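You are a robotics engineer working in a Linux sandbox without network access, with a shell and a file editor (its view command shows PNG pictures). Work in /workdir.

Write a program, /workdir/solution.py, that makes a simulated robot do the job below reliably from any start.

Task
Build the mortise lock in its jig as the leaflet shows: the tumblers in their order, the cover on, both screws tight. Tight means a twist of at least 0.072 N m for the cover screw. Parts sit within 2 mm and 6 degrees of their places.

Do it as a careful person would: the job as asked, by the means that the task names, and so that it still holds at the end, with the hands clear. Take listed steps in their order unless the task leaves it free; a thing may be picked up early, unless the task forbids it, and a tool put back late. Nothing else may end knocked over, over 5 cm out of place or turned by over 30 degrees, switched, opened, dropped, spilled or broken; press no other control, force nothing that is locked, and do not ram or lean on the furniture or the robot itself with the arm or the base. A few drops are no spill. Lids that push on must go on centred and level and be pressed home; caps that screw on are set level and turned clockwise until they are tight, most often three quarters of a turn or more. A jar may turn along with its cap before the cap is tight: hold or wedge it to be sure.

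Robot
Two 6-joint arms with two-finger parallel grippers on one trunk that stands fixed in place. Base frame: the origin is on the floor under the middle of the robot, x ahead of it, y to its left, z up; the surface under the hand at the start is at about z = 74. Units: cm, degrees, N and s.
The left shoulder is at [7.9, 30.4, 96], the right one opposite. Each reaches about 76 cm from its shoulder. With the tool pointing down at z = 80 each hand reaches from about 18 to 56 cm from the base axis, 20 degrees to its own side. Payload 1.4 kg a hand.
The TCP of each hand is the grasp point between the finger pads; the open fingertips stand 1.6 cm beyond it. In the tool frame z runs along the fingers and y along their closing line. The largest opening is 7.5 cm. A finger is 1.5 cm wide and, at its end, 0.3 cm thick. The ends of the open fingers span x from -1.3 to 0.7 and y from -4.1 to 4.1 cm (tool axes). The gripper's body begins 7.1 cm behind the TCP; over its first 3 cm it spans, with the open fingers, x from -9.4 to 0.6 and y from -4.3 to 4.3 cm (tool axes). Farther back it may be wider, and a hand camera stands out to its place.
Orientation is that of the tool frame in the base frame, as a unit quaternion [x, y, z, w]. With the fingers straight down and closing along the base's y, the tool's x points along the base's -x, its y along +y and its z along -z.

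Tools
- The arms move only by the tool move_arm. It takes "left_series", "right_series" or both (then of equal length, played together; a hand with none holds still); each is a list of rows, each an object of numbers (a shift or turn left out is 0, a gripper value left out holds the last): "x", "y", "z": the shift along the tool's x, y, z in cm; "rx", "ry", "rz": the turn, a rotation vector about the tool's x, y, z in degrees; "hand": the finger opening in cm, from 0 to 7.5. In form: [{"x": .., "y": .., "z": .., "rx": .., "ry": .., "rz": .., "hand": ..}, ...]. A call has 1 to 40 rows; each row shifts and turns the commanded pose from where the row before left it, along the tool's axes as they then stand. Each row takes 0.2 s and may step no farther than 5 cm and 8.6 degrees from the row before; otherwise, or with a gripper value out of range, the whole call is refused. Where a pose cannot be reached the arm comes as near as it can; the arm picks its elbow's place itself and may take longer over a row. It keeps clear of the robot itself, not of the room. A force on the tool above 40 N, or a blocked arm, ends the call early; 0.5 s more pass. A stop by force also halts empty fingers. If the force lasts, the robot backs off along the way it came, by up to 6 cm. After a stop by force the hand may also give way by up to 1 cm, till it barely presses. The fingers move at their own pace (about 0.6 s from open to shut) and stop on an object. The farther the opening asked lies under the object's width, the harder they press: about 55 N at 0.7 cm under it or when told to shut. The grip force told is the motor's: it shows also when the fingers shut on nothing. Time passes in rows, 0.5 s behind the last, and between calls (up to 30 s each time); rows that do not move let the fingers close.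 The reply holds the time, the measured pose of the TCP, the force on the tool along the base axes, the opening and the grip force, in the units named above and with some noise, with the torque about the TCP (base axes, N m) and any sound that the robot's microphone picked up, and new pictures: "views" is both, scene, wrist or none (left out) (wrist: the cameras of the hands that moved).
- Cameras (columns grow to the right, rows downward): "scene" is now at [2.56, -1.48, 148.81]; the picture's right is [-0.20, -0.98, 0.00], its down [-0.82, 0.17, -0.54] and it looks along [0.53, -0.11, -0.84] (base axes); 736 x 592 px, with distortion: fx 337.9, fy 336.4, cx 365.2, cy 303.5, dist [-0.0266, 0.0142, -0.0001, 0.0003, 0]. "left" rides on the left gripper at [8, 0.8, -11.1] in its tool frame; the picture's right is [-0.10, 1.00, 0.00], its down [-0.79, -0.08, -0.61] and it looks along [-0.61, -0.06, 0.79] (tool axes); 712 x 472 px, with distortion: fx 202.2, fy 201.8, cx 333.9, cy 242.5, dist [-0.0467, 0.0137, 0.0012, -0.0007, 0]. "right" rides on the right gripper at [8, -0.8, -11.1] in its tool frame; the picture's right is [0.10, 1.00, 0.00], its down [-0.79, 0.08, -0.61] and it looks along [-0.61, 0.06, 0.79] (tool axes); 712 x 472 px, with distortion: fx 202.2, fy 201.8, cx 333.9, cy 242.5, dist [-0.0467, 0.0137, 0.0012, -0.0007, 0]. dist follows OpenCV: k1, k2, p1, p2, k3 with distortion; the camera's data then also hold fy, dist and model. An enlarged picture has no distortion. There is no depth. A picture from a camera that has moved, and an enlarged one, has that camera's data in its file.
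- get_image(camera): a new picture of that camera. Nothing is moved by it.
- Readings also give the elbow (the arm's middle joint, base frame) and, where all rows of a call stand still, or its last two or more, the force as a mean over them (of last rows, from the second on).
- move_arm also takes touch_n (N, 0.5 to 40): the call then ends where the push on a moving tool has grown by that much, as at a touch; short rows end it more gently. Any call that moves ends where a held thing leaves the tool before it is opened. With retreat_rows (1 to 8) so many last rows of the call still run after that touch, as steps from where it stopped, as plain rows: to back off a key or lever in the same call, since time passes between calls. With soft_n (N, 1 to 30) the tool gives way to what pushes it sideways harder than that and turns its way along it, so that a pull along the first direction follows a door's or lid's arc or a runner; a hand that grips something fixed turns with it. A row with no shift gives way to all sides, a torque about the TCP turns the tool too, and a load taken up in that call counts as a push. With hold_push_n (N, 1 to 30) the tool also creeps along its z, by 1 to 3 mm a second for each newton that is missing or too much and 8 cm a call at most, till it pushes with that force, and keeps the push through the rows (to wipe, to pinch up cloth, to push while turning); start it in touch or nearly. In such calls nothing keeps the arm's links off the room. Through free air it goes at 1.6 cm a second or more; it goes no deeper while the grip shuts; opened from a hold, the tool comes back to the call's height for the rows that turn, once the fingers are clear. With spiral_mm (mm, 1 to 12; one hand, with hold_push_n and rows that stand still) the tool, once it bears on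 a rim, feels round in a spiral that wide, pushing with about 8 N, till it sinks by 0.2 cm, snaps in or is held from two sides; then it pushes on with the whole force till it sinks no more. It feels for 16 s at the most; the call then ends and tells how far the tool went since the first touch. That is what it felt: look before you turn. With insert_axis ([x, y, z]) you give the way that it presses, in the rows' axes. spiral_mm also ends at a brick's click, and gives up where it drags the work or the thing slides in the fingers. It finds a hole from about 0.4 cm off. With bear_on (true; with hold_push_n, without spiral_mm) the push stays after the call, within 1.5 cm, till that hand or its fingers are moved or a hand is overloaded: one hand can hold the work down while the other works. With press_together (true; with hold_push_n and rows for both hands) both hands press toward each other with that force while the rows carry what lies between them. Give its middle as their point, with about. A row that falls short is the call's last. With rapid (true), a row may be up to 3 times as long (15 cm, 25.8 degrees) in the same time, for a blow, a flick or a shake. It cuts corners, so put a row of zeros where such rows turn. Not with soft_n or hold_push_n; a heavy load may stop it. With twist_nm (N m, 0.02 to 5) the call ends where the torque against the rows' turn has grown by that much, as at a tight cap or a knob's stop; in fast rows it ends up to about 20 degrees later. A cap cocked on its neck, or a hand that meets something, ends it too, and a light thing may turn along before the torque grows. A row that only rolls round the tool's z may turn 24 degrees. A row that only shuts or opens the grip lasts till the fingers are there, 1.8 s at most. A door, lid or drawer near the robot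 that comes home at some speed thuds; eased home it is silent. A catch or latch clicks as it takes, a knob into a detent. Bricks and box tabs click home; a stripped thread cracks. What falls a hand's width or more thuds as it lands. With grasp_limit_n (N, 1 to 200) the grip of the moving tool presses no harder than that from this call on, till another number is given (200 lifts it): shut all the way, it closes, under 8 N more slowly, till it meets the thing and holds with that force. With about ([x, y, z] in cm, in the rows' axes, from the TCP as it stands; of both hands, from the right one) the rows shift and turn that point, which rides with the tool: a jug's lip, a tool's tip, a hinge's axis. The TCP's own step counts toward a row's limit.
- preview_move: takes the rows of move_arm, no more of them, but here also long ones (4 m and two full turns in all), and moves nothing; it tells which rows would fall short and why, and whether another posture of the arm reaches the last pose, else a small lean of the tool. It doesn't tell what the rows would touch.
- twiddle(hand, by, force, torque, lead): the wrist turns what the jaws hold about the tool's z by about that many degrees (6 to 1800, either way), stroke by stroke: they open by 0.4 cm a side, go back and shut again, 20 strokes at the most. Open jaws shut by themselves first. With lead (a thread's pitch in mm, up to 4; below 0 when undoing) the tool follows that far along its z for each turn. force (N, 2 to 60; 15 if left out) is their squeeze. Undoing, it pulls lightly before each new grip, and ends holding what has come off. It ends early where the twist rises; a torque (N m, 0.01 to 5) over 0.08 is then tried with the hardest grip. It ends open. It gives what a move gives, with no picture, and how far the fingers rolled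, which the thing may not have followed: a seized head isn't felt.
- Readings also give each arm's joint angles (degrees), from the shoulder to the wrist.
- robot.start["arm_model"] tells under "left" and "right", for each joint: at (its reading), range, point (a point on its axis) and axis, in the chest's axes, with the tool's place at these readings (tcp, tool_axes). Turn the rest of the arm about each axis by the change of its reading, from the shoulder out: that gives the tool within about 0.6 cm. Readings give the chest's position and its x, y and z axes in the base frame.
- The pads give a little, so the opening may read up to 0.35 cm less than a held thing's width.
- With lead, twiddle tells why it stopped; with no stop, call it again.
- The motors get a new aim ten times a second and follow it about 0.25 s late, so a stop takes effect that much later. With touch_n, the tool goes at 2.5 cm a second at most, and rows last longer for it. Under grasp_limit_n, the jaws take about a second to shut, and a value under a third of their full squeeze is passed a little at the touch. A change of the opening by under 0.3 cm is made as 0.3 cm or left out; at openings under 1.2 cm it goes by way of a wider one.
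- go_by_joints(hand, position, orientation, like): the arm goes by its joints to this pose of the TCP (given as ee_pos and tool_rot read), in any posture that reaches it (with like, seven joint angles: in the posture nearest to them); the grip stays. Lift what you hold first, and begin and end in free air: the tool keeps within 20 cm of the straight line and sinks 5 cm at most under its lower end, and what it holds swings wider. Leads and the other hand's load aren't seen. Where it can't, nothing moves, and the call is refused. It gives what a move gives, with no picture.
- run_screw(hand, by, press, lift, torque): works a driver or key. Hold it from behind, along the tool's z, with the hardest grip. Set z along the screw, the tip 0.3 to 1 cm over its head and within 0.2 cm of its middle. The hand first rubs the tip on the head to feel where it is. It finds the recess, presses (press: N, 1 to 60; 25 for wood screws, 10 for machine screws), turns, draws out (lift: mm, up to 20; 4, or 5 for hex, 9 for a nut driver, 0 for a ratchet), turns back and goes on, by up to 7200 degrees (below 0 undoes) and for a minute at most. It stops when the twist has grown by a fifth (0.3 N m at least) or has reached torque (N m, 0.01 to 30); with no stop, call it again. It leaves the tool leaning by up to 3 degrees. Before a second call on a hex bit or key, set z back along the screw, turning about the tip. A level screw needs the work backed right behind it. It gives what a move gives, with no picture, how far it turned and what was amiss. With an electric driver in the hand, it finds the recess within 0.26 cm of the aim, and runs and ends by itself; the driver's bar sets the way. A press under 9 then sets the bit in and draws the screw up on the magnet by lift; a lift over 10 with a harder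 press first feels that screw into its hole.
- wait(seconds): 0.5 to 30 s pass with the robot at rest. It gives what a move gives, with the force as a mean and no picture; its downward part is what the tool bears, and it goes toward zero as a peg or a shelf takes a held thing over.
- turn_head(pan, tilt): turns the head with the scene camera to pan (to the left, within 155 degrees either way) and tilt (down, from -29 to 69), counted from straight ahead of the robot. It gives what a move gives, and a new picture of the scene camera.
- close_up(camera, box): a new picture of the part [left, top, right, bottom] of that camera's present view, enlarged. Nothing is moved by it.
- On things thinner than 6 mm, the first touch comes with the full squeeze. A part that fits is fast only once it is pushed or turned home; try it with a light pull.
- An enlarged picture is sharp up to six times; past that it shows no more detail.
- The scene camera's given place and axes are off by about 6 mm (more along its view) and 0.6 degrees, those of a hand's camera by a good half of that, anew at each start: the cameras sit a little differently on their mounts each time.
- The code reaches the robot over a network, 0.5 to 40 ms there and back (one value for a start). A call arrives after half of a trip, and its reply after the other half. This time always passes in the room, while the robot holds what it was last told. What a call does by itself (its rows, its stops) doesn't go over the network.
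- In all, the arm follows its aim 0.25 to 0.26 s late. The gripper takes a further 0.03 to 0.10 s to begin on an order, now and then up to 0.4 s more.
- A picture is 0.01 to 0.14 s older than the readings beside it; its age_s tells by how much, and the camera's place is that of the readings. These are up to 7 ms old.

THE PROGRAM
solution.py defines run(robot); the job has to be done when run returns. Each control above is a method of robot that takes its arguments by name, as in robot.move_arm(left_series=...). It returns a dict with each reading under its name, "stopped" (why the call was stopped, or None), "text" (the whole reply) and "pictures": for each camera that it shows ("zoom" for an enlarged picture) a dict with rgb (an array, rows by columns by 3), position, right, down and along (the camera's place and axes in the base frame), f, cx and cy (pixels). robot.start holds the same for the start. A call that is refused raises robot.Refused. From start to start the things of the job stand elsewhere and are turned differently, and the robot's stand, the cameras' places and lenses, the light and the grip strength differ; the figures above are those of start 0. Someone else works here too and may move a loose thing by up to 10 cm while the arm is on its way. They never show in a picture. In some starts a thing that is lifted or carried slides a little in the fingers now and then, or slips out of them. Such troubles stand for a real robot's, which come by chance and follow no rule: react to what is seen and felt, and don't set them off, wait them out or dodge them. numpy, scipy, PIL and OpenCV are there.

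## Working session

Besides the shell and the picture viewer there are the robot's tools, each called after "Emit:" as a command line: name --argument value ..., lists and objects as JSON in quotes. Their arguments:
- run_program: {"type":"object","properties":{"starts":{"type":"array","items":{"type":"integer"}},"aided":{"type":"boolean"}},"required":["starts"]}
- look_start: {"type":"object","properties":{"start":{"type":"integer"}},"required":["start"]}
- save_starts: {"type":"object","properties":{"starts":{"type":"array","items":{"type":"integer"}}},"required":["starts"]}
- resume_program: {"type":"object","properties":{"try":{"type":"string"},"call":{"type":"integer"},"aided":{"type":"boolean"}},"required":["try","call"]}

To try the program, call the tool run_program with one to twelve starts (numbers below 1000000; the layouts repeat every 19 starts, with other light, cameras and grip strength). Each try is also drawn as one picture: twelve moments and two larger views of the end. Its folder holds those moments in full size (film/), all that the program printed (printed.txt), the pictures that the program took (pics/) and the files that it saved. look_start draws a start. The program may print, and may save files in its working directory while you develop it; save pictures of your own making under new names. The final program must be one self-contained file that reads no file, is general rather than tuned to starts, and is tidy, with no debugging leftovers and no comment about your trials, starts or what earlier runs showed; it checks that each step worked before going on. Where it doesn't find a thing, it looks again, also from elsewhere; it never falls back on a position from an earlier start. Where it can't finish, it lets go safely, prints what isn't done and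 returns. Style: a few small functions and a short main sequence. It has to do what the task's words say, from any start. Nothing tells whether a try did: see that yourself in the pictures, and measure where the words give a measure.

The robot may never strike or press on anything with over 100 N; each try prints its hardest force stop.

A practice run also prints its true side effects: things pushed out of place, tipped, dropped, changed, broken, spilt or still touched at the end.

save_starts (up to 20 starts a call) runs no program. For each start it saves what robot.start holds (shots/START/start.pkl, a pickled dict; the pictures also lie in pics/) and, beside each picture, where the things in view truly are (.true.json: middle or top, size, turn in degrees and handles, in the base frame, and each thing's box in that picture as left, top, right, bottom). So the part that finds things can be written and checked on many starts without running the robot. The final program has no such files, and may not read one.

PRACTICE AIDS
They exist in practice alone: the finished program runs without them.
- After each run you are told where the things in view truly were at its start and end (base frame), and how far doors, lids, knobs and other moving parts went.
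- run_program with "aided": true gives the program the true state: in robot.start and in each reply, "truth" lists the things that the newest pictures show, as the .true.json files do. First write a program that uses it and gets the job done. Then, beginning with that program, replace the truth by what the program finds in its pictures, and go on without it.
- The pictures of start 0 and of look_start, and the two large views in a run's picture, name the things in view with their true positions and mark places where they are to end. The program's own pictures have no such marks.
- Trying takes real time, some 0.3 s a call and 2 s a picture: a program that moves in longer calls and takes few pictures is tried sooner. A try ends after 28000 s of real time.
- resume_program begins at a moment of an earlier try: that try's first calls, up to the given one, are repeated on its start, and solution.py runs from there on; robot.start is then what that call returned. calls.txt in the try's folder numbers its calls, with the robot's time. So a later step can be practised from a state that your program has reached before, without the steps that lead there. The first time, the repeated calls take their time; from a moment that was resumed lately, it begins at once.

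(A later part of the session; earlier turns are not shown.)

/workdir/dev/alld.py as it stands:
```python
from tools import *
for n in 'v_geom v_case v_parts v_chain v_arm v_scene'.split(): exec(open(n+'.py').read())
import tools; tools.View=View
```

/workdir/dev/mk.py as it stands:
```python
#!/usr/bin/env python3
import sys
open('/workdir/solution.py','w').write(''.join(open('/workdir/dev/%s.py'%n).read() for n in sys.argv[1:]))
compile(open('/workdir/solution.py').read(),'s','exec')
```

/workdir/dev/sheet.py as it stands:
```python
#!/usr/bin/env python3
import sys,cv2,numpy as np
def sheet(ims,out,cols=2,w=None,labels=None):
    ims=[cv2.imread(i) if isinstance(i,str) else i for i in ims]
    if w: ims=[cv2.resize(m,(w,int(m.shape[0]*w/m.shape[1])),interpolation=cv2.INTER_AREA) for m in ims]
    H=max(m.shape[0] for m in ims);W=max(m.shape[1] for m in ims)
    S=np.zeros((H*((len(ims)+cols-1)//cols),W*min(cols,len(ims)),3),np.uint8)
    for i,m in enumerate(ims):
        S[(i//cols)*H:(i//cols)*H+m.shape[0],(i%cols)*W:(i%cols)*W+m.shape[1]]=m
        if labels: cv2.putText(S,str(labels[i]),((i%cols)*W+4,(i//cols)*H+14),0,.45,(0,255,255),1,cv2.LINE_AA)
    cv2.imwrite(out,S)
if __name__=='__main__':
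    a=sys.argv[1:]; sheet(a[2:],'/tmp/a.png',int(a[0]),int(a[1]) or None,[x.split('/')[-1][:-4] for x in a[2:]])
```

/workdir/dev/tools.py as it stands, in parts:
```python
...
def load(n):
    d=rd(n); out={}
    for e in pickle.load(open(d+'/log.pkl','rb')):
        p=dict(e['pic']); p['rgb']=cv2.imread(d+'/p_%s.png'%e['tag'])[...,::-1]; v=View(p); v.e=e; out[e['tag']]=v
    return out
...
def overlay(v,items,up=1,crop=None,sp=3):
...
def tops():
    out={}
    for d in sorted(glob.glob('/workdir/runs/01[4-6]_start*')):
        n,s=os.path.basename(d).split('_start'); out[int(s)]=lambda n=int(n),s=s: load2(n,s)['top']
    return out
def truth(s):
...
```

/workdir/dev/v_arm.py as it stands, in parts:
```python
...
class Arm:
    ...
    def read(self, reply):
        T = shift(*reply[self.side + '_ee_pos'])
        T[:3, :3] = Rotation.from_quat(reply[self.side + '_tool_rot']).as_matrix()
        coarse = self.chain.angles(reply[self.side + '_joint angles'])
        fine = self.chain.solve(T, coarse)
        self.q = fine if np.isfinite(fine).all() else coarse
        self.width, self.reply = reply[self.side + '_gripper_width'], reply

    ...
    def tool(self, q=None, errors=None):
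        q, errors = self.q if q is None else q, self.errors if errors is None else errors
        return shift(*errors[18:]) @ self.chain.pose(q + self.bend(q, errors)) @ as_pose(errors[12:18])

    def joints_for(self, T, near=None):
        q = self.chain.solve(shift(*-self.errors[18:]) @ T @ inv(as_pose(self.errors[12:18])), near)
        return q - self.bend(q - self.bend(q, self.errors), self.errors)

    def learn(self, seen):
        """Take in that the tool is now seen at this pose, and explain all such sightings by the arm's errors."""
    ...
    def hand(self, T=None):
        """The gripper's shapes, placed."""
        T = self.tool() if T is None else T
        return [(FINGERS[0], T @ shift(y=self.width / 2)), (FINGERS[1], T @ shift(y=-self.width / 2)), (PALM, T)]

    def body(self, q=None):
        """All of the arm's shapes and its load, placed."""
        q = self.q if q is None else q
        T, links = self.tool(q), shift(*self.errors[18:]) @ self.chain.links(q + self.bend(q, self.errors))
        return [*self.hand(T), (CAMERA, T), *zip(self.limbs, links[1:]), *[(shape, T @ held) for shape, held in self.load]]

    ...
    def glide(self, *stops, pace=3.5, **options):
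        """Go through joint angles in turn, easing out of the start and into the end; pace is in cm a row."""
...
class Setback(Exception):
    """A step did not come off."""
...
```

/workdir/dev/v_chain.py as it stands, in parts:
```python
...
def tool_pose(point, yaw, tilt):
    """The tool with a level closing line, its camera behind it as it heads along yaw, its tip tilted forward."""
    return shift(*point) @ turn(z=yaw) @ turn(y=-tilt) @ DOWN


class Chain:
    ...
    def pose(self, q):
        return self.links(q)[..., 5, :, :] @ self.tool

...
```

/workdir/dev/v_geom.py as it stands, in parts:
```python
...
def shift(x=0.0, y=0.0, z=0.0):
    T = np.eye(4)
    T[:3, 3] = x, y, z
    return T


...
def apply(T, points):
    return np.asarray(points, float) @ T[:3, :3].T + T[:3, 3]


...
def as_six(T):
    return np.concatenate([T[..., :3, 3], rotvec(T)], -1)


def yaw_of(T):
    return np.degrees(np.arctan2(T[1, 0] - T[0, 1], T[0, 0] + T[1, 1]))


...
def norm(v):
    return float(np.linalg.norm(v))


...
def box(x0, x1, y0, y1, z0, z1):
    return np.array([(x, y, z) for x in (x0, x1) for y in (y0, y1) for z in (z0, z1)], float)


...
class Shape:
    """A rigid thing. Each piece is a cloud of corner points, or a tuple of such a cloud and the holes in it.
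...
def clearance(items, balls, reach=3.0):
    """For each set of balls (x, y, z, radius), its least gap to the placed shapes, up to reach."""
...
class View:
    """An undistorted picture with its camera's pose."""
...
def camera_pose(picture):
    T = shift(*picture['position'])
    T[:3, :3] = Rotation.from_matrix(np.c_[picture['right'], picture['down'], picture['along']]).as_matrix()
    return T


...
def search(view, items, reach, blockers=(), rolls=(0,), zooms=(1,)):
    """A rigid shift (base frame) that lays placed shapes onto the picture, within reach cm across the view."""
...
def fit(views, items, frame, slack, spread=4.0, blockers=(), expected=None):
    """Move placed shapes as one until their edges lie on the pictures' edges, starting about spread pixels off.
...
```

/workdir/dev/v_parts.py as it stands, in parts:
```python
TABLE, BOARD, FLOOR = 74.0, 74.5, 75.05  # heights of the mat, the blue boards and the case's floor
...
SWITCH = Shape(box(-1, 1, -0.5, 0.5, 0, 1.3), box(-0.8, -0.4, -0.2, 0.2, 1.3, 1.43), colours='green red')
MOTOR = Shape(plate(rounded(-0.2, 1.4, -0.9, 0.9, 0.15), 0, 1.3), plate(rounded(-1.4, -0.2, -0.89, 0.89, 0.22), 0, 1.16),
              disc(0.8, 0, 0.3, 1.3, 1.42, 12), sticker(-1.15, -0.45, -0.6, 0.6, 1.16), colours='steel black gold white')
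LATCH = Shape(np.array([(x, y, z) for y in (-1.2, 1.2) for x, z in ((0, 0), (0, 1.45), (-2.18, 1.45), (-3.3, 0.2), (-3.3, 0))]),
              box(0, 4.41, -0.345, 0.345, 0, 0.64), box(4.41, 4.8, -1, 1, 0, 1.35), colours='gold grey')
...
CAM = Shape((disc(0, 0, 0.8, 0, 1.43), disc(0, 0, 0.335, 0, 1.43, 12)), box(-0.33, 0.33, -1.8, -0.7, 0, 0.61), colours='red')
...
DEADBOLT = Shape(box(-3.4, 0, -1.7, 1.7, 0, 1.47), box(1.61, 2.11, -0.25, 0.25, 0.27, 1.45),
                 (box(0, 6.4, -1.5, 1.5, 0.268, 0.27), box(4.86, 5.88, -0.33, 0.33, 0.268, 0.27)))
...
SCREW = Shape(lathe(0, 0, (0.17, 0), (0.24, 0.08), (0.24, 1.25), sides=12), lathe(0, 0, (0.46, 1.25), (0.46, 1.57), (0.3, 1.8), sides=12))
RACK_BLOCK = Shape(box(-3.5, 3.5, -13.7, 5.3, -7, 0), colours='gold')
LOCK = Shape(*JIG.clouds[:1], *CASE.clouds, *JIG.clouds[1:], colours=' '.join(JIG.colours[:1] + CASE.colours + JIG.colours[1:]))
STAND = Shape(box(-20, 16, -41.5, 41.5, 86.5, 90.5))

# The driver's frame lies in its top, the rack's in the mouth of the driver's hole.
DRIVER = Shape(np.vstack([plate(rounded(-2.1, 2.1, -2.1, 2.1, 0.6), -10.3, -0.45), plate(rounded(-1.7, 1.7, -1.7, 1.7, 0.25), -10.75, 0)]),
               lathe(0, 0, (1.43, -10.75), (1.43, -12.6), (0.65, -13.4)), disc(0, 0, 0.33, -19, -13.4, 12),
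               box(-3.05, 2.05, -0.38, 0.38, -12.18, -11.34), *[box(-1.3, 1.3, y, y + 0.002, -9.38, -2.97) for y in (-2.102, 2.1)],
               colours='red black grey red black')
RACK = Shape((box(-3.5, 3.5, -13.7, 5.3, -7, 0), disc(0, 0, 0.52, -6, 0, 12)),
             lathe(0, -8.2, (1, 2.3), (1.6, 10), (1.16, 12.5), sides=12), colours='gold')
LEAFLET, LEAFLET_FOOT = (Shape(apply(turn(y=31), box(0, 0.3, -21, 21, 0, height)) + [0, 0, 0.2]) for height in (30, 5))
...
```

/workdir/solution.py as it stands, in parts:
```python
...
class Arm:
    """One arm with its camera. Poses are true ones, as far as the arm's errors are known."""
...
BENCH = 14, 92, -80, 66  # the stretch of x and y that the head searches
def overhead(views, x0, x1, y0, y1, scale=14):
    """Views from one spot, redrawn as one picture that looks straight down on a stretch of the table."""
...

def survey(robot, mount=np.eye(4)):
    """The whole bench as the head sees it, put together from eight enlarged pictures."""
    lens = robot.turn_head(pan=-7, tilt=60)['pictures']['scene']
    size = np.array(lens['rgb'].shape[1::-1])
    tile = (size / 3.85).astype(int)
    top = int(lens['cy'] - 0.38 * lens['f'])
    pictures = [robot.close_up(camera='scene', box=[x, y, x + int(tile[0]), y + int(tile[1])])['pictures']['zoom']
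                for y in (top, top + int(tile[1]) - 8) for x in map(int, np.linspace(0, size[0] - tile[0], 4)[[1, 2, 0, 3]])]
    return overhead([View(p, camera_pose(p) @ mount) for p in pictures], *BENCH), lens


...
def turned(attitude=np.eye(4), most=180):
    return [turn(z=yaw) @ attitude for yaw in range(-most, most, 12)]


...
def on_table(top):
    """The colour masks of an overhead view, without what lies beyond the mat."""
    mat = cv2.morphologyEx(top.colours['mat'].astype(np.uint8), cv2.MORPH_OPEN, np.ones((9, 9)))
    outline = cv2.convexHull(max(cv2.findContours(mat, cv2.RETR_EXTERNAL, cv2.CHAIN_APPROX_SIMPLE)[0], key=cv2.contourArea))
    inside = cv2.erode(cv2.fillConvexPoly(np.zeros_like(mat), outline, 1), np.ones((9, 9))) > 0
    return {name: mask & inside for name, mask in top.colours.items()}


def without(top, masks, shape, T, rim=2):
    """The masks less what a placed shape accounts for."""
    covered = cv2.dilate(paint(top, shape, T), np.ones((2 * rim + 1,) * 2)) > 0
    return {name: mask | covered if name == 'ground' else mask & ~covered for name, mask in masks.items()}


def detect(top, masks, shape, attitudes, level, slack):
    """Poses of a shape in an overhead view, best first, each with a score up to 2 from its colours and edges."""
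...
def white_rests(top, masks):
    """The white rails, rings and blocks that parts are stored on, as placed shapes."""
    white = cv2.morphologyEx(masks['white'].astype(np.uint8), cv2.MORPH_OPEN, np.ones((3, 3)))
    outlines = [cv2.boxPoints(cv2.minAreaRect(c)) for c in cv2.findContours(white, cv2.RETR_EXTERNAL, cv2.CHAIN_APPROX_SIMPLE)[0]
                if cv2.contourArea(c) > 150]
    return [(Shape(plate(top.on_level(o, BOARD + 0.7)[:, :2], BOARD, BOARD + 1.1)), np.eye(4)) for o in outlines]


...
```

View /tmp/a.png

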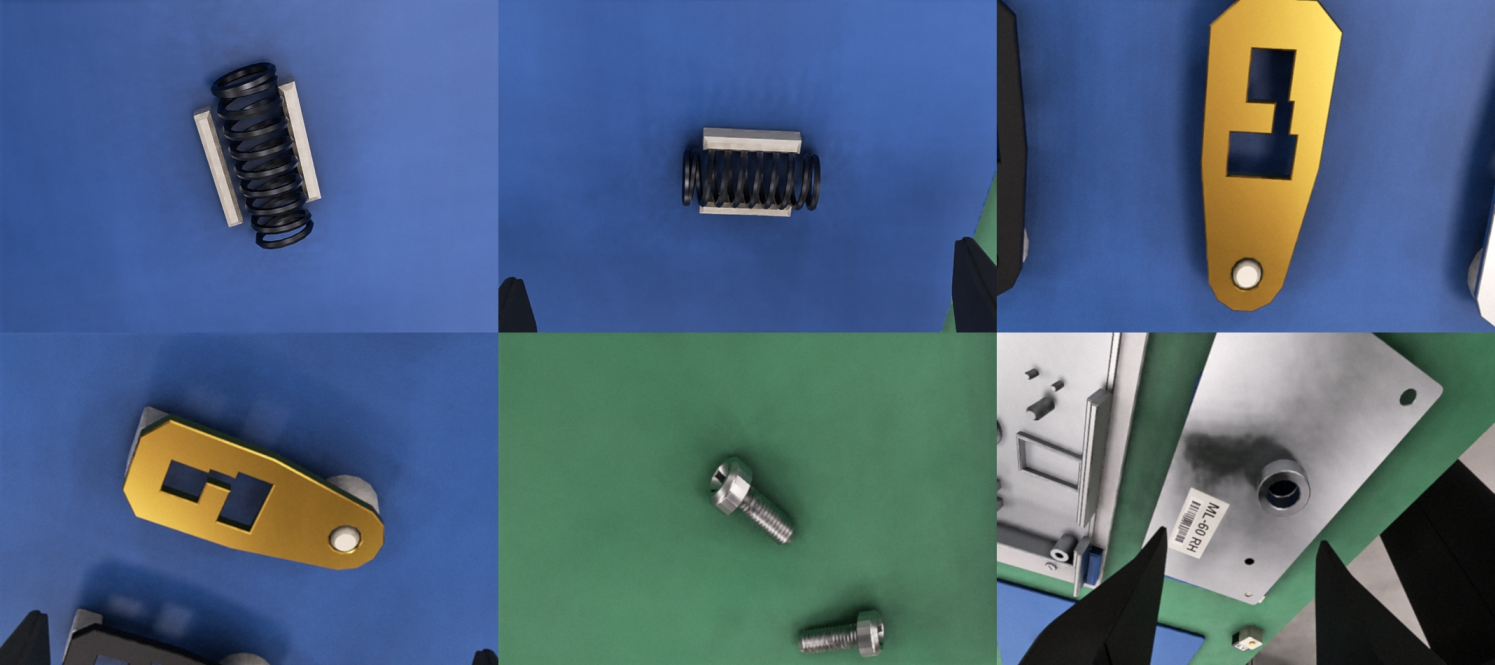

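```bash
cd /workdir/dev; cat > /tmp/s1.py <<'E'
import sys; sys.path.insert(0,'/workdir/dev')
from alld import *
for s in (19,21,23,25,27,29,30,31,32):
    v=tops()[s](); tr=truth(s); masks=on_table(v)
    f=detect(v,masks,LOCK,turned(most=60),74,[1,1,.01,.05,.05,10]); T=f[0][1]
    k=[k for k in tr if 'case' in k][0]
    e0=T[:2,3]-tr[k]['centre'][:2]; row=['%d case %s yaw %.1f z %.2f q %.2f'%(s,e0.round(1),yaw_of(T),T[2,3],f[0][3])]
    for name,S,lev in (('deadbolt',DEADBOLT,74.2),('bolt switch',SWITCH,74.2),('clutch motor',MOTOR,74.2),('throw cam',CAM,74.2),('latch bolt',LATCH,74.2)):
        if name in tr:
            f=detect(v,masks,S,turned(),lev,[1,1,.1,3,3,10])
            if f: row.append('%s@%s %s'%(name[-6:],np.round(tr[name]['centre'][:2]).astype(int),(apply(f[0][1],S.middle)[:2]-tr[name]['centre'][:2]-e0).round(1)))
    print(' '.join(row))
print({k:(v['centre'],v.get('size')) for k,v in tr.items()})
E
python3 /tmp/s1.py; python3 -c "
import pickle;s=pickle.load(open('/workdir/shots/0/start.pkl','rb'));print(s['arm_model']['right']['range'],s['arm_model']['left']['range'])"
```

```text
[[-148.0, 173.0], [-88.0, 118.0], [0.0, 0.0], [2.0, 175.0], [-88.0, 88.0], [2.0, 178.0], [-118.0, 118.0]] [[-148.0, 173.0], [-88.0, 118.0], [0.0, 0.0], [2.0, 175.0], [-88.0, 88.0], [2.0, 178.0], [-118.0, 118.0]]Traceback (most recent call last):
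  File "/tmp/s1.py", line 6, in <module>
    k=[k for k in tr if 'case' in k][0]
      ~~~~~~~~~~~~~~~~~~~~~~~~~~~~~~^^^
IndexError: list index out of range
```

```bash
cd /workdir/dev; python3 -c "
from alld import *
for k,v in truth(19).items(): print(k,v['centre'],v.get('size'),{a:b for a,b in v.items() if a not in('centre','size','name','box')})
"; sed -i "s/k=\[k for k in tr if 'case' in k\]\[0\]/k=[k for k in tr if 'jig' in k or 'lock' in k][0]/" /tmp/s1.py; python3 /tmp/s1.py | cut -c1-250
```

```text
latch bolt [51.6, 31.4, 74.8] [2.4, 8.1, 1.5] {'yaw': -113.0, 'tilt': 0, 'foot_top_z': [74.0, 75.5]}
bolt spring [43.0, 10.1, 75.1] [1.2, 2.8, 1.2] {'yaw': -90.0, 'tilt': 9, 'foot_top_z': [74.4, 75.8]}
spindle follower [32.8, 8.9, 75.6] [4.7, 2.3, 2.2] {'yaw': 60.0, 'tilt': 0, 'foot_top_z': [74.5, 76.6]}
return rocker [50.9, 7.3, 74.7] [3.7, 1.5, 1.5] {'yaw': 31.0, 'tilt': 0, 'foot_top_z': [74.0, 75.5]}
throw cam [38.7, 6.2, 75.2] [2.6, 1.6, 1.5] {'yaw': -104.0, 'tilt': 0, 'foot_top_z': [74.5, 76.0]}
clutch motor [33.7, -2.1, 74.7] [1.8, 2.8, 1.4] {'yaw': 178.0, 'tilt': 0, 'foot_top_z': [74.0, 75.4]}
deadbolt [51.2, -64.0, 74.8] [3.4, 9.8, 1.5] {'yaw': -40.0, 'tilt': 0, 'foot_top_z': [74.0, 75.5]}
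brass tumbler [33.0, -39.8, 75.4] [2.2, 5.2, 0.3] {'yaw': -92.0, 'tilt': 0, 'foot_top_z': [75.3, 75.6]}
black tumbler [32.8, -45.3, 75.4] [2.2, 5.2, 0.3] {'yaw': -92.0, 'tilt': 0, 'foot_top_z': [75.3, 75.6]}
steel tumbler [33.2, -34.3, 75.4] [2.2, 5.2, 0.3] {'yaw': -92.0, 'tilt': 0, 'foot_top_z': [75.3, 75.6]}
bolt switch [29.7, -57.1, 74.7] [1.0, 2.0, 1.4] {'yaw': -27.0, 'tilt': 0, 'foot_top_z': [74.0, 75.4]}
mortise cover [29.0, -20.2, 76.1] [17.6, 9.8, 1.4] {'yaw': 73.0, 'tilt': 5, 'foot_top_z': [74.5, 77.7]}
cover screw [26.8, -37.0, 74.6] [0.9, 0.9, 1.8] {'yaw': -178.0, 'tilt': 101, 'foot_top_z': [74.0, 75.2]}
cover screw2 [45.1, -39.7, 74.8] [0.9, 0.9, 1.8] {'yaw': -82.0, 'tilt': 80, 'foot_top_z': [74.1, 75.6]}
bolt parts board [37.2, -41.5, 74.8] [23.0, 20.0, 1.7] {'yaw': -92.0, 'tilt': 0, 'foot_top_z': [74.0, 75.7]}
electric cross screwdriver [58.5, -41.5, 89.9] [4.2, 4.2, 13.4] {'yaw': -88.0, 'tilt': 0, 'foot_top_z': [83.2, 96.6]}Traceback (most recent call last):
  File "/tmp/s1.py", line 6, in <module>
    k=[k for k in tr if 'jig' in k or 'lock' in k][0]
      ~~~~~~~~~~~~~~~~~~~~~~~~~~~~~~~~~~~~~~~~~~~~^^^
IndexError: list index out of range
```

```bash
cd /workdir/dev; cat > /tmp/s1.py <<'E'
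import sys; sys.path.insert(0,'/workdir/dev')
from alld import *
for s in (19,21,23,25,27,29,30,31,32):
    v=tops()[s](); tr=truth(s); masks=on_table(v)
    f=detect(v,masks,LOCK,turned(most=60),74,[1,1,.01,.05,.05,10]); T=f[0][1]
    row=['%d case %s yaw %.1f q %.2f'%(s,T[:3,3].round(1),yaw_of(T),f[0][3])]
    for name,S,lev in (('deadbolt',DEADBOLT,74.2),('bolt switch',SWITCH,74.2),('clutch motor',MOTOR,74.2),('throw cam',CAM,74.2),('latch bolt',LATCH,74.2)):
        if name in tr:
            f=detect(v,masks,S,turned(),tr[name]['foot_top_z'][0],[1,1,.01,3,3,10])
            if f: row.append('%s %s'%(np.round(tr[name]['centre'][:2]).astype(int),(apply(f[0][1],S.middle)[:2]-tr[name]['centre'][:2]).round(1)))
    print(' | '.join(row))
E
python3 /tmp/s1.py | cut -c1-250
```

```text
19 case [ 46.1 -14.9  75. ] yaw 0.2 q 0.84 | [ 51 -64] [ 0.9 -0.1] | [ 30 -57] [ 0.7 -0.1] | [34 -2] [0.6 0.1] | [39  6] [0.5 0.1] | [52 31] [0.5 0.1]
21 case [55.5 -4.8 75. ] yaw 0.4 q 0.83 | [ 56 -28] [0.2 0.1] | [ 36 -42] [0.2 0.1] | [36 19] [-0.  0.] | [34 26] [-0.2  0. ] | [61 18] [-0.   0.1]
23 case [50.  -6.3 75.1] yaw -0.2 q 0.82 | [ 54 -31] [-0.5 -1.5] | [ 32 -32] [-0.7 -1.5] | [ 41 -16] [-0.5 -1.3] | [49 24] [-0.3 -1.2] | [37 40] [-0.3 -1. ]
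25 case [44.5  5.2 75. ] yaw 0.5 q 0.84 | [ 48 -21] [-0.8  0.2] | [ 33 -42] [-0.5 -0.3] | [46 36] [-1.3  0.2] | [26 19] [-1.1  0.1] | [32 52] [-1.4  0.1]
27 case [ 44.8 -14.8  75. ] yaw 0.4 q 0.72 | [ 44 -46] [-0.6  0.7] | [ 48 -59] [-0.5  0.8] | [33  7] [-0.7  0. ] | [50  8] [-1.  0.] | [46 18] [-1.1 -0.1]
29 case [57.  -3.8 75.1] yaw 1.0 q 0.71 | [ 37 -48] [ 2.2 -0.3] | [ 33 -41] [1.8 0. ] | [56 19] [1.7 1.7] | [64 27] [1.4 1.9] | [50 38] [1.  1.9]
30 case [50.7  3.9 75. ] yaw 0.2 q 0.85 | [ 47 -15] [ 0.4 -1. ] | [ 37 -40] [ 0.5 -1. ] | [44 44] [ 0.1 -1.4] | [30 33] [ 0.3 -1.3] | [42 52] [ 0.  -1.5]
31 case [51.8 -8.6 75.1] yaw -0.5 q 0.79 | [ 50 -28] [1.3 1.3] | [ 29 -33] [1.  1.4] | [55 26] [2.4 2.3] | [60 35] [2.2 2.4] | [33 10] [1.4 1.8]
32 case [ 55.  -10.2  75.1] yaw 0.1 q 0.84 | [ 54 -35] [-0.5 -0.3] | [ 41 -58] [-0.4 -0.5] | [46 24] [-0.5 -0. ] | [63 29] [-0.5 -0. ] | [59 17] [-0.3 -0. ]
```

```bash
cd /workdir/dev; python3 - <<'E'
s=open('v_scene.py').read()
s=s.replace("def survey(robot, mount=np.eye(4)):","def survey(robot):").replace("return overhead([View(p, camera_pose(p) @ mount) for p in pictures], *BENCH), lens","return overhead([View(p) for p in pictures], *BENCH)")
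open('v_scene.py','w').write(s)
E
cat > v_cell.py <<'E'


# ---------------------------------------------------------------- the bench and getting about on it

FLAT = 1, 1, 0.3, 3, 3, 10  # how loosely a thing that lies on the bench is fitted


class Cell:
    """The two arms and what is known of the bench. Places count from where the head saw the lock."""

    def __init__(self, robot):
        self.robot, self.arms, self.parts = robot, (Arm(robot, 'left'), Arm(robot, 'right')), kit()
        self.lock = self.leaflet = self.rack = self.top = None
        self.rests = []

    def other(self, arm):
        return self.arms[arm is self.arms[0]]

    def things(self, but=None):
        """The placed shapes of all that stands on the bench."""
        placed = [(LOCK, self.lock), (LEAFLET, self.leaflet), (RACK, self.rack), *[(p.shape, p.pose) for p in self.parts if p is not but]]
        return [(shape, T) for shape, T in placed if T is not None]

    def obstacles(self, but=None):
        return [(STAND, np.eye(4)), (TABLETOP, np.eye(4)), *self.rests, *self.things(but)]

    def blockers(self, but=None):
        """All that may hide a part from a camera."""
        return [(shape, T) for shape, T in self.things(but) + self.arms[0].body() + self.arms[1].body()
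                if but is None or T is not but.pose]


def room(cell, arm, q, others):
    """How clear of the bench's things, and with a wider berth of the other arm's shapes, the arm is at each q."""
    balls = arm.balls(q)
    return np.minimum(clearance(cell.obstacles(), balls, 4.0), clearance(others, balls, 6.5) - 2.5)


def route(cell, arm, goal, others):
    """Stops that lead the arm to the goal, drawn in no more than the things in the way call for; or None."""
    inward = np.array([0, 1, 1, 1, 1, 0])
    for a, b in sorted(product((0, 0.2, 0.5, 1), repeat=2), key=sum):
        stops = np.array([arm.q, arm.q + a * inward * (TUCKED - arm.q), goal + b * inward * (TUCKED - goal), goal])
        path = np.vstack([np.linspace(p, q, int(np.abs(q - p).max() / 3) + 2) for p, q in zip(stops, stops[1:])])
        gaps, tips = room(cell, arm, path, others), arm.tool(path)[:, :3, 3]
        needed = np.min([gaps[k] - 0.3 + 0.1 * np.linalg.norm(tips - tips[k], axis=1) for k in (0, -1)], 0)
        if (gaps >= np.minimum(needed, 2.5)).all():
            return stops[1:]


def travel(cell, arm, goal, hand=None):
    """Take the arm to these joint angles; the other arm makes way if it has to."""
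    other = cell.other(arm)
    stops = route(cell, arm, goal, other.body()) if room(cell, arm, goal, other.body()) > 0 else None
    if stops is None:
        away = route(cell, other, other.parked, arm.body())
        if away is not None:
            other.glide(*away)
        stops = route(cell, arm, goal, other.body())
    if stops is None or not arm.glide(*stops, hand=hand) or np.abs(arm.q - goal).max() > 3 and not arm.glide(goal):
        raise Setback('the way of the %s arm is blocked' % arm.side)


def park(cell):
    for arm in cell.arms:
        if np.abs(arm.q - arm.parked).max() > 5:
            travel(cell, arm, arm.parked)


def viewpoints(cell, arm, point, distances, margin, others):
    """Joint angles at which the arm is clear of everything and its camera has the point in view beyond the fingers."""
    spots = np.array([apply(arm.eye, d * np.array([u, v, 1]) / norm([u, v, 1]))
                      for u, v, d in product((-0.6, 0, 0.6), (-0.7, -0.35), distances)])
    T = np.array([tool_pose(point, yaw, tilt) for yaw, tilt in product(range(-150, 151, 20), range(-15, 61, 15))])
    q = arm.joints_for((T[:, None] @ np.array([shift(*-spot) for spot in spots])).reshape(-1, 4, 4))
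    q = np.vstack([arm.q, q[np.isfinite(q).all(1)]])
    seen = apply(inv(arm.tool() @ arm.eye), point)
    good = np.r_[abs(seen[0]) < 0.8 * seen[2] and -0.85 < seen[1] / seen[2] < -0.25, np.ones(len(q) - 1, bool)]
    return q[good & (room(cell, arm, q, others) > margin)]


def take_stock(cell):
    """Survey the bench with the head, and note where the fixtures and the loose parts are."""
    park(cell)
    top = cell.top = survey(cell.robot)
    masks = on_table(top)

    def best(shape, attitudes, level, least, slack=FLAT):
        found = detect(top, masks, shape, attitudes, level, slack)
        return found[0][1] if found and found[0][0] > least and found[0][3] > 0.55 else None
    for name, shape in ('lock', LOCK), ('leaflet', LEAFLET_FOOT), ('rack', RACK_BLOCK):
        if getattr(cell, name) is None:
            setattr(cell, name, best(shape, turned(most=60), TABLE, 0.8, (1, 1, 0.01, 0.05, 0.05, 10)))
        if getattr(cell, name) is None:
            raise Setback('the %s is not to be seen' % name)
    loose = [p for p in cell.parts if not p.done]
    for part in loose:
        part.pose = None
    for shape, T in cell.things() + [(DRIVER, cell.rack @ shift(z=15.6))]:
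        masks = without(top, masks, shape, T, 8)
    for part in sorted(loose, key=lambda p: -p.shape.radius):
        if part.shape is SCREW and not cell.rests:
            cell.rests = white_rests(top, masks)
        for shape, T in cell.rests * (part.shape is SCREW):
            masks = without(top, masks, shape, T, 4)
        part.pose = best(part.shape, turned(part.attitude), TABLE + 0.25 + 1.3 * (part.raised > 0), 1.05)
        if part.pose is not None:
            masks = without(top, masks, part.shape, part.pose)


def view_of_lock(cell, arm, point, radius, reach=0.0):
    """A picture near the lock whose camera pose is set right by the lock in it, and how well the lock was found."""
    view, lock = arm.look(point, radius), [(LOCK, cell.lock)]
    blockers = [(shape, T) for shape, T in cell.blockers() if shape is not LOCK]
    M = search(view, lock, reach + 0.6, blockers, *((range(-6, 7, 2), np.arange(0.88, 1.13, 0.04)) if reach else ()))[0]
    slack = np.repeat([0.15 + reach / 2, 0.3 + reach], 3)
    N, quality, _ = fit([view], [(LOCK, M @ cell.lock)], M @ shift(*point), slack, 4 + 2 * reach, blockers)
    view.pose = inv(N @ M) @ view.pose
    return view, quality


def find_fingers(arm):
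    """Correct the camera's place on the hand by how it sees the open fingers."""
    T = arm.tool()
    view, fingers = arm.look(T[:3, 3], 4.5), arm.hand()[:2]
    M = search(view, fingers, 1.0)[0]
    N, quality, _ = fit([view], [(shape, M @ U) for shape, U in fingers], M @ T, (0.4, 0.4, 0.4, 0.5, 0.5, 0.5), 6, expected=T)
    if quality < 0.6:
        raise Setback('the %s camera does not see its fingers' % arm.side)
    arm.eye = inv(N @ M @ T) @ view.pose


def calibrate(cell, arm):
    """Learn the arm's errors from looks at the lock in postures as unlike as can be."""
    middle, other = cell.lock[:3, 3], cell.other(arm)
    q = viewpoints(cell, arm, middle, (23, 28), 3.9, other.body(other.parked))
    q = q[(arm.tool(q) @ arm.eye)[:, 2, 3] > middle[2] + 17]
    apart = -np.abs(q - np.median(q, 0)).sum(1)
    for k in range(9):
        goal = q[np.argmax(apart)]
        apart = np.minimum(apart if k else np.inf, np.linalg.norm((q - goal) * [3, 2, 2, 2, 1.5, 0.7], axis=1))
        travel(cell, arm, goal, hand=6)
        if k == 0:
            find_fingers(arm)
        view, quality = view_of_lock(cell, arm, middle, 12, 2 if arm.fixes else 6)
        if quality > 0.6:
            arm.learn(view.pose @ inv(arm.eye))
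        if len(arm.fixes) == 7:
            return
    if len(arm.fixes) < 4:
        raise Setback('the %s camera does not find the lock' % arm.side)
E
python3 - <<'E'
s=open('/workdir/dev/v_parts.py').read()
s=s.replace("STAND = Shape(box(-20, 16, -41.5, 41.5, 86.5, 90.5))\n","STAND, TABLETOP = Shape(box(-20, 16, -41.5, 41.5, 86.5, 90.5)), Shape(box(0, 120, -120, 120, 0, TABLE))\n")
open('/workdir/dev/v_parts.py','w').write(s)
E
cat > x_log.py <<'E'


import pickle,time,builtins,traceback
np.set_printoptions(suppress=True,linewidth=200,precision=2)
LOG=[]; CELL=[None]; T0=time.time()
def keep(v,tag,**k):
    LOG.append(dict(tag=tag,f=v.f,centre=v.centre,pose=v.pose,**k)); v.tag=tag
    cv2.imwrite('p_%s.jpg'%tag,v.rgb[...,::-1],[cv2.IMWRITE_JPEG_QUALITY,97])
    return v
def snap():
    c=CELL[0]
    return dict(lock=c.lock,leaflet=c.leaflet,rack=c.rack,rests=[s.corners for s,_ in c.rests],parts=[(p.pose,p.done) for p in c.parts],
        arms=[dict(q=a.q,command=a.command,width=a.width,errors=a.errors,eye=a.eye,fixes=list(a.fixes),load=[([p.shape for p in c.parts].index(s),h) for s,h in a.load]) for a in c.arms],calls=NCALL[0])
def restore(c,s,move=True):
    c.lock,c.leaflet,c.rack=s['lock'],s['leaflet'],s['rack']; c.rests=[(Shape(x),np.eye(4)) for x in s['rests']]
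    for p,(T,d) in zip(c.parts,s['parts']): p.pose,p.done=T,d
    for a,d in zip(c.arms,s['arms']):
        a.q,a.command,a.width,a.errors,a.eye,a.fixes=d['q'],d['command'],d['width'],d['errors'],d['eye'],d['fixes']; a.load=[(c.parts[i].shape,h) for i,h in d['load']]
NCALL=[0]
class Counting:
    def __init__(s,r): s.r=r; s.start=r.start; s.Refused=r.Refused
    def __getattr__(s,n):
        f=getattr(s.r,n)
        def g(*a,**k):
            NCALL[0]+=1; out=f(*a,**k)
            if out.get('stopped'): print('  STOPPED',n,out['stopped'])
            return out
        return g
def save():
    pickle.dump(LOG,open('log.pkl','wb'))
def say(*a): print('[%d %.0fs]'%(NCALL[0],time.time()-T0),*a)
_look=Arm.look
def look(self,point,radius):
    return keep(_look(self,point,radius),'%04d%s'%(NCALL[0],self.side[0]),state=snap(),point=point,radius=radius)
Arm.look=look
_survey=survey
def survey(robot): return keep(_survey(robot),'%04dtop'%NCALL[0],state=snap())
_init=Cell.__init__
def init(self,robot): _init(self,Counting(robot)); CELL[0]=self
Cell.__init__=init
_vol=view_of_lock
def view_of_lock(cell,arm,point,radius,*a,**k):
    before=arm.tool()@arm.eye; v,q=_vol(cell,arm,point,radius,*a,**k)
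    say('lock',v.tag,'q %.2f'%q,as_six(shift(*-np.array(point))@v.pose@inv(before)@shift(*point))); LOG[-1]['anchored']=v.pose
    return v,q
_ff=find_fingers
def find_fingers(arm):
    e=arm.eye; _ff(arm); say('eye',as_six(arm.eye@inv(e)))
E
cat > x18.py <<'E'


def run(robot):
    cell=Cell(robot)
    try:
        take_stock(cell); say('lock',cell.lock[:3,3],[(p.name,None if p.pose is None else p.middle.round(1)) for p in cell.parts if p.pose is None])
        for arm in cell.arms:
            calibrate(cell,arm); say(arm.errors)
            q,undo=map(np.array,zip(*arm.fixes)); print(as_six(undo@arm.tool(q))); print(q.round())
    finally:
        LOG.append(dict(tag='end',state=snap())); save()
E
python3 mk.py v_geom v_case v_parts v_chain v_arm v_scene v_kit v_cell x_log x18
cat > alld.py <<'E'
from tools import *
for n in 'v_geom v_case v_parts v_chain v_arm v_scene v_kit v_cell v_hand v_job'.split():
    if os.path.exists('/workdir/dev/'+n+'.py'): exec(compile(open('/workdir/dev/'+n+'.py').read(),n,'exec'))
import tools; tools.View=View
E
cat > /tmp/s1.py <<'E'
import sys; sys.path.insert(0,'/workdir/dev')
from alld import *
class R: start=pickle.load(open('/workdir/shots/0/start.pkl','rb'))
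cell=Cell(R); 
for a in cell.arms: a.q=a.parked
survey=lambda r: tops()[19]()
import alld; alld.survey=survey
t=time.time(); take_stock(cell); print(time.time()-t,[(p.name,None if p.pose is None else p.middle.round(1)) for p in cell.parts])
arm=cell.arms[0]; o=cell.arms[1]; t=time.time()
q=viewpoints(cell,arm,cell.lock[:3,3],(23,28),3.9,o.body(o.parked)); print(q.shape,time.time()-t)
t=time.time(); print(route(cell,arm,q[len(q)//2],o.body()),time.time()-t)
E
python3 /tmp/s1.py
```

```text
Traceback (most recent call last):
  File "/tmp/s1.py", line 8, in <module>
    t=time.time(); take_stock(cell); print(time.time()-t,[(p.name,None if p.pose is None else p.middle.round(1)) for p in cell.parts])
                   ~~~~~~~~~~^^^^^^
  File "v_cell", line 95, in take_stock
alld.Setback: the leaflet is not to be seen
```

```bash
cd /workdir/dev; cat > /tmp/s2.py <<'E'
import sys; sys.path.insert(0,'/workdir/dev')
from alld import *
for s in range(19,33):
    v=tops()[s](); masks=on_table(v); row=[]
    for S in (LEAFLET_FOOT,RACK_BLOCK):
        for slack in ((1, 1, 0.01, 0.05, 0.05, 10),FLAT):
            f=detect(v,masks,S,turned(most=60),TABLE,slack)
            row.append('%.2f+%.2f (%.2f) %s %.0f'%(f[0][2],f[0][3],f[1][0] if len(f)>1 else 0,f[0][1][:3,3].round(1),yaw_of(f[0][1])))
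    print(s,' | '.join(row))
E
python3 /tmp/s2.py
```

```text
19 0.59+0.45 (1.02) [59.3 -6.1 74. ] -3 | 0.59+0.55 (1.12) [59.8 -6.  73.8] -3 | 0.68+0.80 (1.36) [ 59.4 -41.5  81. ] 3 | 0.68+0.82 (1.17) [ 59.2 -41.3  81.3] 3
20 0.58+0.45 (1.02) [58.5  4.7 74. ] 3 | 0.58+0.57 (1.13) [59.1  4.8 73.7] 2 | 0.57+0.78 (0.81) [ 54.5 -29.4  81. ] 34 | 0.57+0.79 (0.87) [ 54.4 -29.4  81.1] 34
21 0.59+0.44 (0.93) [67.8 -0.4 74. ] -1 | 0.59+0.46 (0.89) [68.  -0.4 73.8] -2 | 0.58+0.76 (0.65) [ 68.6 -31.2  81. ] 30 | 0.58+0.78 (0.67) [ 68.4 -31.2  81.2] 30
22 0.59+0.49 (0.83) [58.8  8.1 74. ] -7 | 0.59+0.56 (0.85) [59.3  8.5 73.4] -8 | 0.78+0.65 (0.90) [ 61.7 -30.3  81. ] 1 | 0.78+0.82 (0.92) [ 62.5 -30.6  80.1] 1
23 0.56+0.38 (0.88) [70.4 -5.  74. ] -0 | 0.56+0.53 (0.93) [70.9 -4.5 73.8] -4 | 0.68+0.72 (1.37) [ 62.9 -31.8  81. ] -10 | 0.68+0.84 (1.50) [ 62.4 -31.5  81.6] -10
24 0.59+0.43 (0.96) [64.2 -0.1 74. ] 5 | 0.59+0.54 (1.08) [64.7  0.1 73.8] 3 | 0.66+0.79 (0.80) [ 65.1 -35.5  81. ] 28 | 0.66+0.79 (0.81) [ 65.  -35.5  81.1] 28
25 0.58+0.44 (1.01) [57.1 14.3 74. ] 2 | 0.58+0.55 (1.12) [57.9 14.3 73.3] -1 | 0.67+0.80 (1.12) [ 64.2 -18.3  81. ] 20 | 0.67+0.81 (1.12) [ 64.1 -18.3  81.1] 20Traceback (most recent call last):
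  File "/tmp/s2.py", line 4, in <module>
    v=tops()[s](); masks=on_table(v); row=[]
  File "/workdir/dev/tools.py", line 56, in <lambda>
    n,s=os.path.basename(d).split('_start'); out[int(s)]=lambda n=int(n),s=s: load2(n,s)['top']
                                                                              ~~~~~^^^^^
  File "/workdir/dev/tools.py", line 49, in load2
    for e in pickle.load(open(d+'/log.pkl','rb')):
                         ~~~~^^^^^^^^^^^^^^^^^^^
FileNotFoundError: [Errno 2] No such file or directory: '/workdir/runs/016_start26/log.pkl'
```

```bash
cd /workdir/dev; sed -i 's/01\[4-6\]_start/01[4-5]_start/' tools.py; python3 - <<'E'
s=open('v_cell.py').read()
s=s.replace("return found[0][1] if found and found[0][0] > least and found[0][3] > 0.55 else None","return found[0][1] if found and found[0][0] > least else None")
open('v_cell.py','w').write(s)
E
python3 /tmp/s1.py
```

```text
5.216444730758667 [('switch', array([ 30.3, -57. ,  75. ])), ('motor', array([34.2, -2. , 75. ])), ('latch', array([51.9, 31.4, 74.9])), ('spring', array([43.6, 10.2, 74.9])), ('follower', array([33.4,  9. , 75.3])), ('cam', array([39.4,  6.3, 75. ])), ('rocker', array([51.3,  7.3, 74.9])), ('deadbolt', array([ 52. , -63.9,  75. ])), ('brass tumbler', array([ 33.7, -39.8,  75.6])), ('black tumbler', array([ 33.5, -45.3,  75.6])), ('steel tumbler', array([ 33.8, -34.3,  75.5])), ('cover', array([ 29.6, -20.1,  76.1])), ('left screw', array([ 46. , -39.7,  74.6])), ('right screw', array([ 27.4, -37.2,  74.6]))]
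(140, 6) 0.31444811820983887
[[ 80.      0.     95.     80.     90.      0.   ]
 [-47.684  36.648  98.612  -1.763  91.644   1.638]
 [-47.684  36.648  98.612  -1.763  91.644   1.638]] 0.03155660629272461
```

Emit:
run_program --starts '[19]'

```text
start 19: the program crashed; ended at 12 s after 11 calls; force stops 0; side effects: none; picture: runs/018_start19/film.png
truly, at the start (base frame, cm): latch bolt middle [51.6, 31.4, 74.8], turned -113.0 degrees; bolt spring middle [43.0, 10.1, 75.1], turned -90.0 degrees; spindle follower middle [32.8, 8.9, 75.6], turned 60.0 degrees; return rocker middle [50.9, 7.3, 74.7], turned 31.0 degrees; throw cam middle [38.7, 6.2, 75.2], turned -104.0 degrees; clutch motor middle [33.7, -2.1, 74.7], turned 178.0 degrees; deadbolt middle [51.2, -63.9, 74.8], turned -40.0 degrees; brass tumbler middle [33.0, -39.8, 75.4], turned -92.0 degrees; black tumbler middle [32.8, -45.3, 75.4], turned -92.0 degrees; steel tumbler middle [33.2, -34.3, 75.4], turned -92.0 degrees; bolt switch middle [29.7, -57.1, 74.7], turned -27.0 degrees; mortise cover middle [29.0, -20.2, 76.1], turned 73.0 degrees; cover screw middle [26.8, -37.0, 74.6], turned -178.0 degrees; cover screw middle [45.1, -39.6, 74.8], turned -82.0 degrees; cover plate rest middle [31.9, -13.0, 74.7], turned -92.0 degrees; bolt parts board middle [37.2, -41.4, 74.8], turned -92.0 degrees
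truly, at the end (base frame, cm): latch bolt middle [51.6, 31.4, 74.8], turned -113.0 degrees; bolt spring middle [43.0, 10.1, 75.1], turned -90.0 degrees; spindle follower middle [32.8, 8.9, 75.6], turned 60.0 degrees; return rocker middle [50.9, 7.3, 74.7], turned 31.0 degrees; throw cam middle [38.7, 6.2, 75.2], turned -104.0 degrees; clutch motor middle [33.7, -2.1, 74.7], turned 178.0 degrees; deadbolt middle [51.2, -63.9, 74.8], turned -40.0 degrees; brass tumbler middle [33.0, -39.8, 75.4], turned -92.0 degrees; black tumbler middle [32.8, -45.3, 75.4], turned -92.0 degrees; steel tumbler middle [33.2, -34.3, 75.4], turned -92.0 degrees; bolt switch middle [29.7, -57.1, 74.7], turned -27.0 degrees; mortise cover middle [29.0, -20.2, 76.1], turned 73.0 degrees; cover screw middle [26.8, -37.0, 74.6], turned -178.0 degrees; cover screw middle [45.1, -39.6, 74.8], turned -82.0 degrees; bolt parts board middle [37.2, -41.4, 74.8], turned -92.0 degrees
Traceback (most recent call last):
  File "solution.py", line 1080, in run
    take_stock(cell); say('lock',cell.lock[:3,3],[(p.name,None if p.pose is None else p.middle.round(1)) for p in cell.parts if p.pose is None])
    ~~~~~~~~~~^^^^^^
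  File "solution.py", line 970, in take_stock
    raise Setback('the %s is not to be seen' % name)
<run_path>.Setback: the leaflet is not to be seen
```

```bash
cd /workdir/dev; python3 - <<'E'
s=open('x_log.py').read()
s=s.replace("def say(*a): print('[%d %.0fs]'%(NCALL[0],time.time()-T0),*a)","OUT=open('log.txt','w')\ndef say(*a): builtins.print('[%d %.0fs]'%(NCALL[0],time.time()-T0),*a,file=OUT,flush=True)").replace("print('  STOPPED'","say('  STOPPED'")
open('x_log.py','w').write(s)
E
sed -i 's/print(/say(/g' x18.py; python3 mk.py v_geom v_case v_parts v_chain v_arm v_scene v_kit v_cell x_log x18
```

```text
(no output)
```

Emit:
run_program --starts '[19]'

```text
start 19: the program crashed; ended at 26 s after 13 calls; force stops 0; side effects: none; picture: runs/019_start19/film.png
truly, at the start (base frame, cm): latch bolt middle [51.6, 31.4, 74.8], turned -113.0 degrees; bolt spring middle [43.0, 10.1, 75.1], turned -90.0 degrees; spindle follower middle [32.8, 8.9, 75.6], turned 60.0 degrees; return rocker middle [50.9, 7.3, 74.7], turned 31.0 degrees; throw cam middle [38.7, 6.2, 75.2], turned -104.0 degrees; clutch motor middle [33.7, -2.1, 74.7], turned 178.0 degrees; deadbolt middle [51.2, -63.9, 74.8], turned -40.0 degrees; brass tumbler middle [33.0, -39.8, 75.4], turned -92.0 degrees; black tumbler middle [32.8, -45.3, 75.4], turned -92.0 degrees; steel tumbler middle [33.2, -34.3, 75.4], turned -92.0 degrees; bolt switch middle [29.7, -57.1, 74.7], turned -27.0 degrees; mortise cover middle [29.0, -20.2, 76.1], turned 73.0 degrees; cover screw middle [26.8, -37.0, 74.6], turned -178.0 degrees; cover screw middle [45.1, -39.6, 74.8], turned -82.0 degrees; cover plate rest middle [31.9, -13.0, 74.7], turned -92.0 degrees; bolt parts board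 middle [37.2, -41.4, 74.8], turned -92.0 degrees
truly, at the end (base frame, cm): latch bolt middle [51.6, 31.4, 74.8], turned -113.0 degrees; bolt spring middle [43.0, 10.1, 75.1], turned -90.0 degrees; spindle follower middle [32.8, 8.9, 75.6], turned 60.0 degrees; return rocker middle [50.9, 7.3, 74.7], turned 31.0 degrees; throw cam middle [38.7, 6.2, 75.2], turned -104.0 degrees; clutch motor middle [33.7, -2.1, 74.7], turned 178.0 degrees; deadbolt middle [51.2, -63.9, 74.8], turned -40.0 degrees; brass tumbler middle [33.0, -39.8, 75.4], turned -92.0 degrees; black tumbler middle [32.8, -45.3, 75.4], turned -92.0 degrees; steel tumbler middle [33.2, -34.3, 75.4], turned -92.0 degrees; bolt switch middle [29.7, -57.1, 74.7], turned -27.0 degrees; mortise cover middle [29.0, -20.2, 76.1], turned 73.0 degrees; cover screw middle [26.8, -37.0, 74.6], turned -178.0 degrees; cover screw middle [45.1, -39.6, 74.8], turned -82.0 degrees; mortise case middle [45.4, -15.0, 76.0], turned -90.0 degrees; cover plate rest middle [31.9, -13.0, 74.7], turned -92.0 degrees
Traceback (most recent call last):
  File "solution.py", line 1083, in run
    calibrate(cell,arm); say(arm.errors)
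    ~~~~~~~~~^^^^^^^^^^
  File "solution.py", line 1019, in calibrate
    find_fingers(arm)
    ~~~~~~~~~~~~^^^^^
  File "solution.py", line 1075, in find_fingers
    e=arm.eye; _ff(arm); say('eye',as_six(arm.eye@inv(e)))
               ~~~^^^^^
  File "solution.py", line 1004, in find_fingers
    raise Setback('the %s camera does not see its fingers' % arm.side)
<run_path>.Setback: the left camera does not see its fingers
```

```bash
cd /workdir; cat runs/019_start19/log.txt; tail -5 runs/019_start19/calls.txt | cut -c1-200
```

```text
[11 20s] lock [ 46.11 -14.9   75.05] []
9 11.5 s close_up
10 11.5 s close_up
11 11.6 s close_up
12 25.9 s move_arm
13 25.9 s close_up
```

```bash
cd /workdir/dev; cat >> tools.py <<'E'

def logof(n,start=None):
    d=glob.glob('/workdir/runs/%03d_start%s'%(n,'*' if start is None else start))[0]; out={}
    for e in pickle.load(open(d+'/log.pkl','rb')):
        e['dir']=d; out[e['tag']]=e
    return out
E
cat >> alld.py <<'E'
def restore(c,s):
    c.lock,c.leaflet,c.rack=s['lock'],s['leaflet'],s['rack']; c.rests=[(Shape(x),np.eye(4)) for x in s['rests']]
    for p,(T,d) in zip(c.parts,s['parts']): p.pose,p.done=T,d
    for a,d in zip(c.arms,s['arms']):
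        a.q,a.command,a.width,a.errors,a.eye,a.fixes=d['q'],d['command'],d['width'],d['errors'],d['eye'],d['fixes']; a.load=[(c.parts[i].shape,h) for i,h in d['load']]
def scene(e):
    """cell, arm, view for a log entry"""
    class R: start=pickle.load(open('/workdir/shots/0/start.pkl','rb'))
    if os.path.exists(e['dir']+'/start.pkl'): R.start=pickle.load(open(e['dir']+'/start.pkl','rb'))
    c=Cell(R); restore(c,e['state'])
    if 'f' not in e: return c,None,None
    v=View(dict(rgb=cv2.imread(e['dir']+'/p_%s.jpg'%e['tag'])[...,::-1],f=e['f'],cx=e['centre'][0],cy=e['centre'][1]),e['pose'])
    a=c.arms[e['tag'][-1]=='r']; a.look=lambda *x: v
    return c,a,v
E
python3 - <<'E'
s=open('/workdir/dev/x_log.py').read()
s=s.replace("def init(self,robot): _init(self,Counting(robot)); CELL[0]=self","def init(self,robot):\n    _init(self,Counting(robot)); CELL[0]=self\n    pickle.dump(dict(robot.start,pictures={k:dict(p,rgb=np.zeros(p['rgb'].shape[:2]+(0,))) for k,p in robot.start['pictures'].items()}),open('start.pkl','wb'))")
open('/workdir/dev/x_log.py','w').write(s)
E
cat > /tmp/s1.py <<'E'
import sys; sys.path.insert(0,'/workdir/dev')
from alld import *
L=logof(19); print(list(L)); c,a,v=scene(L['0012l']); fingers=a.hand()[:2]; T=a.tool()
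M,s=search(v,fingers,1.0); print(s,as_six(inv(T)@M@T),a.width)
N,q,_=fit([v],[(sh,M@U) for sh,U in fingers],M@T,(.4,.4,.4,.5,.5,.5),6,expected=T); print(q,as_six(inv(T)@N@M@T))
cv2.imwrite('/tmp/a.png',np.hstack([overlay(v,fingers),overlay(v,[(sh,N@M@U) for sh,U in fingers])]))
E
python3 /tmp/s1.py
```

```text
['0011top', '0013l', 'end']Traceback (most recent call last):
  File "/tmp/s1.py", line 3, in <module>
    L=logof(19); print(list(L)); c,a,v=scene(L['0012l']); fingers=a.hand()[:2]; T=a.tool()
                                             ~^^^^^^^^^
KeyError: '0012l'
```

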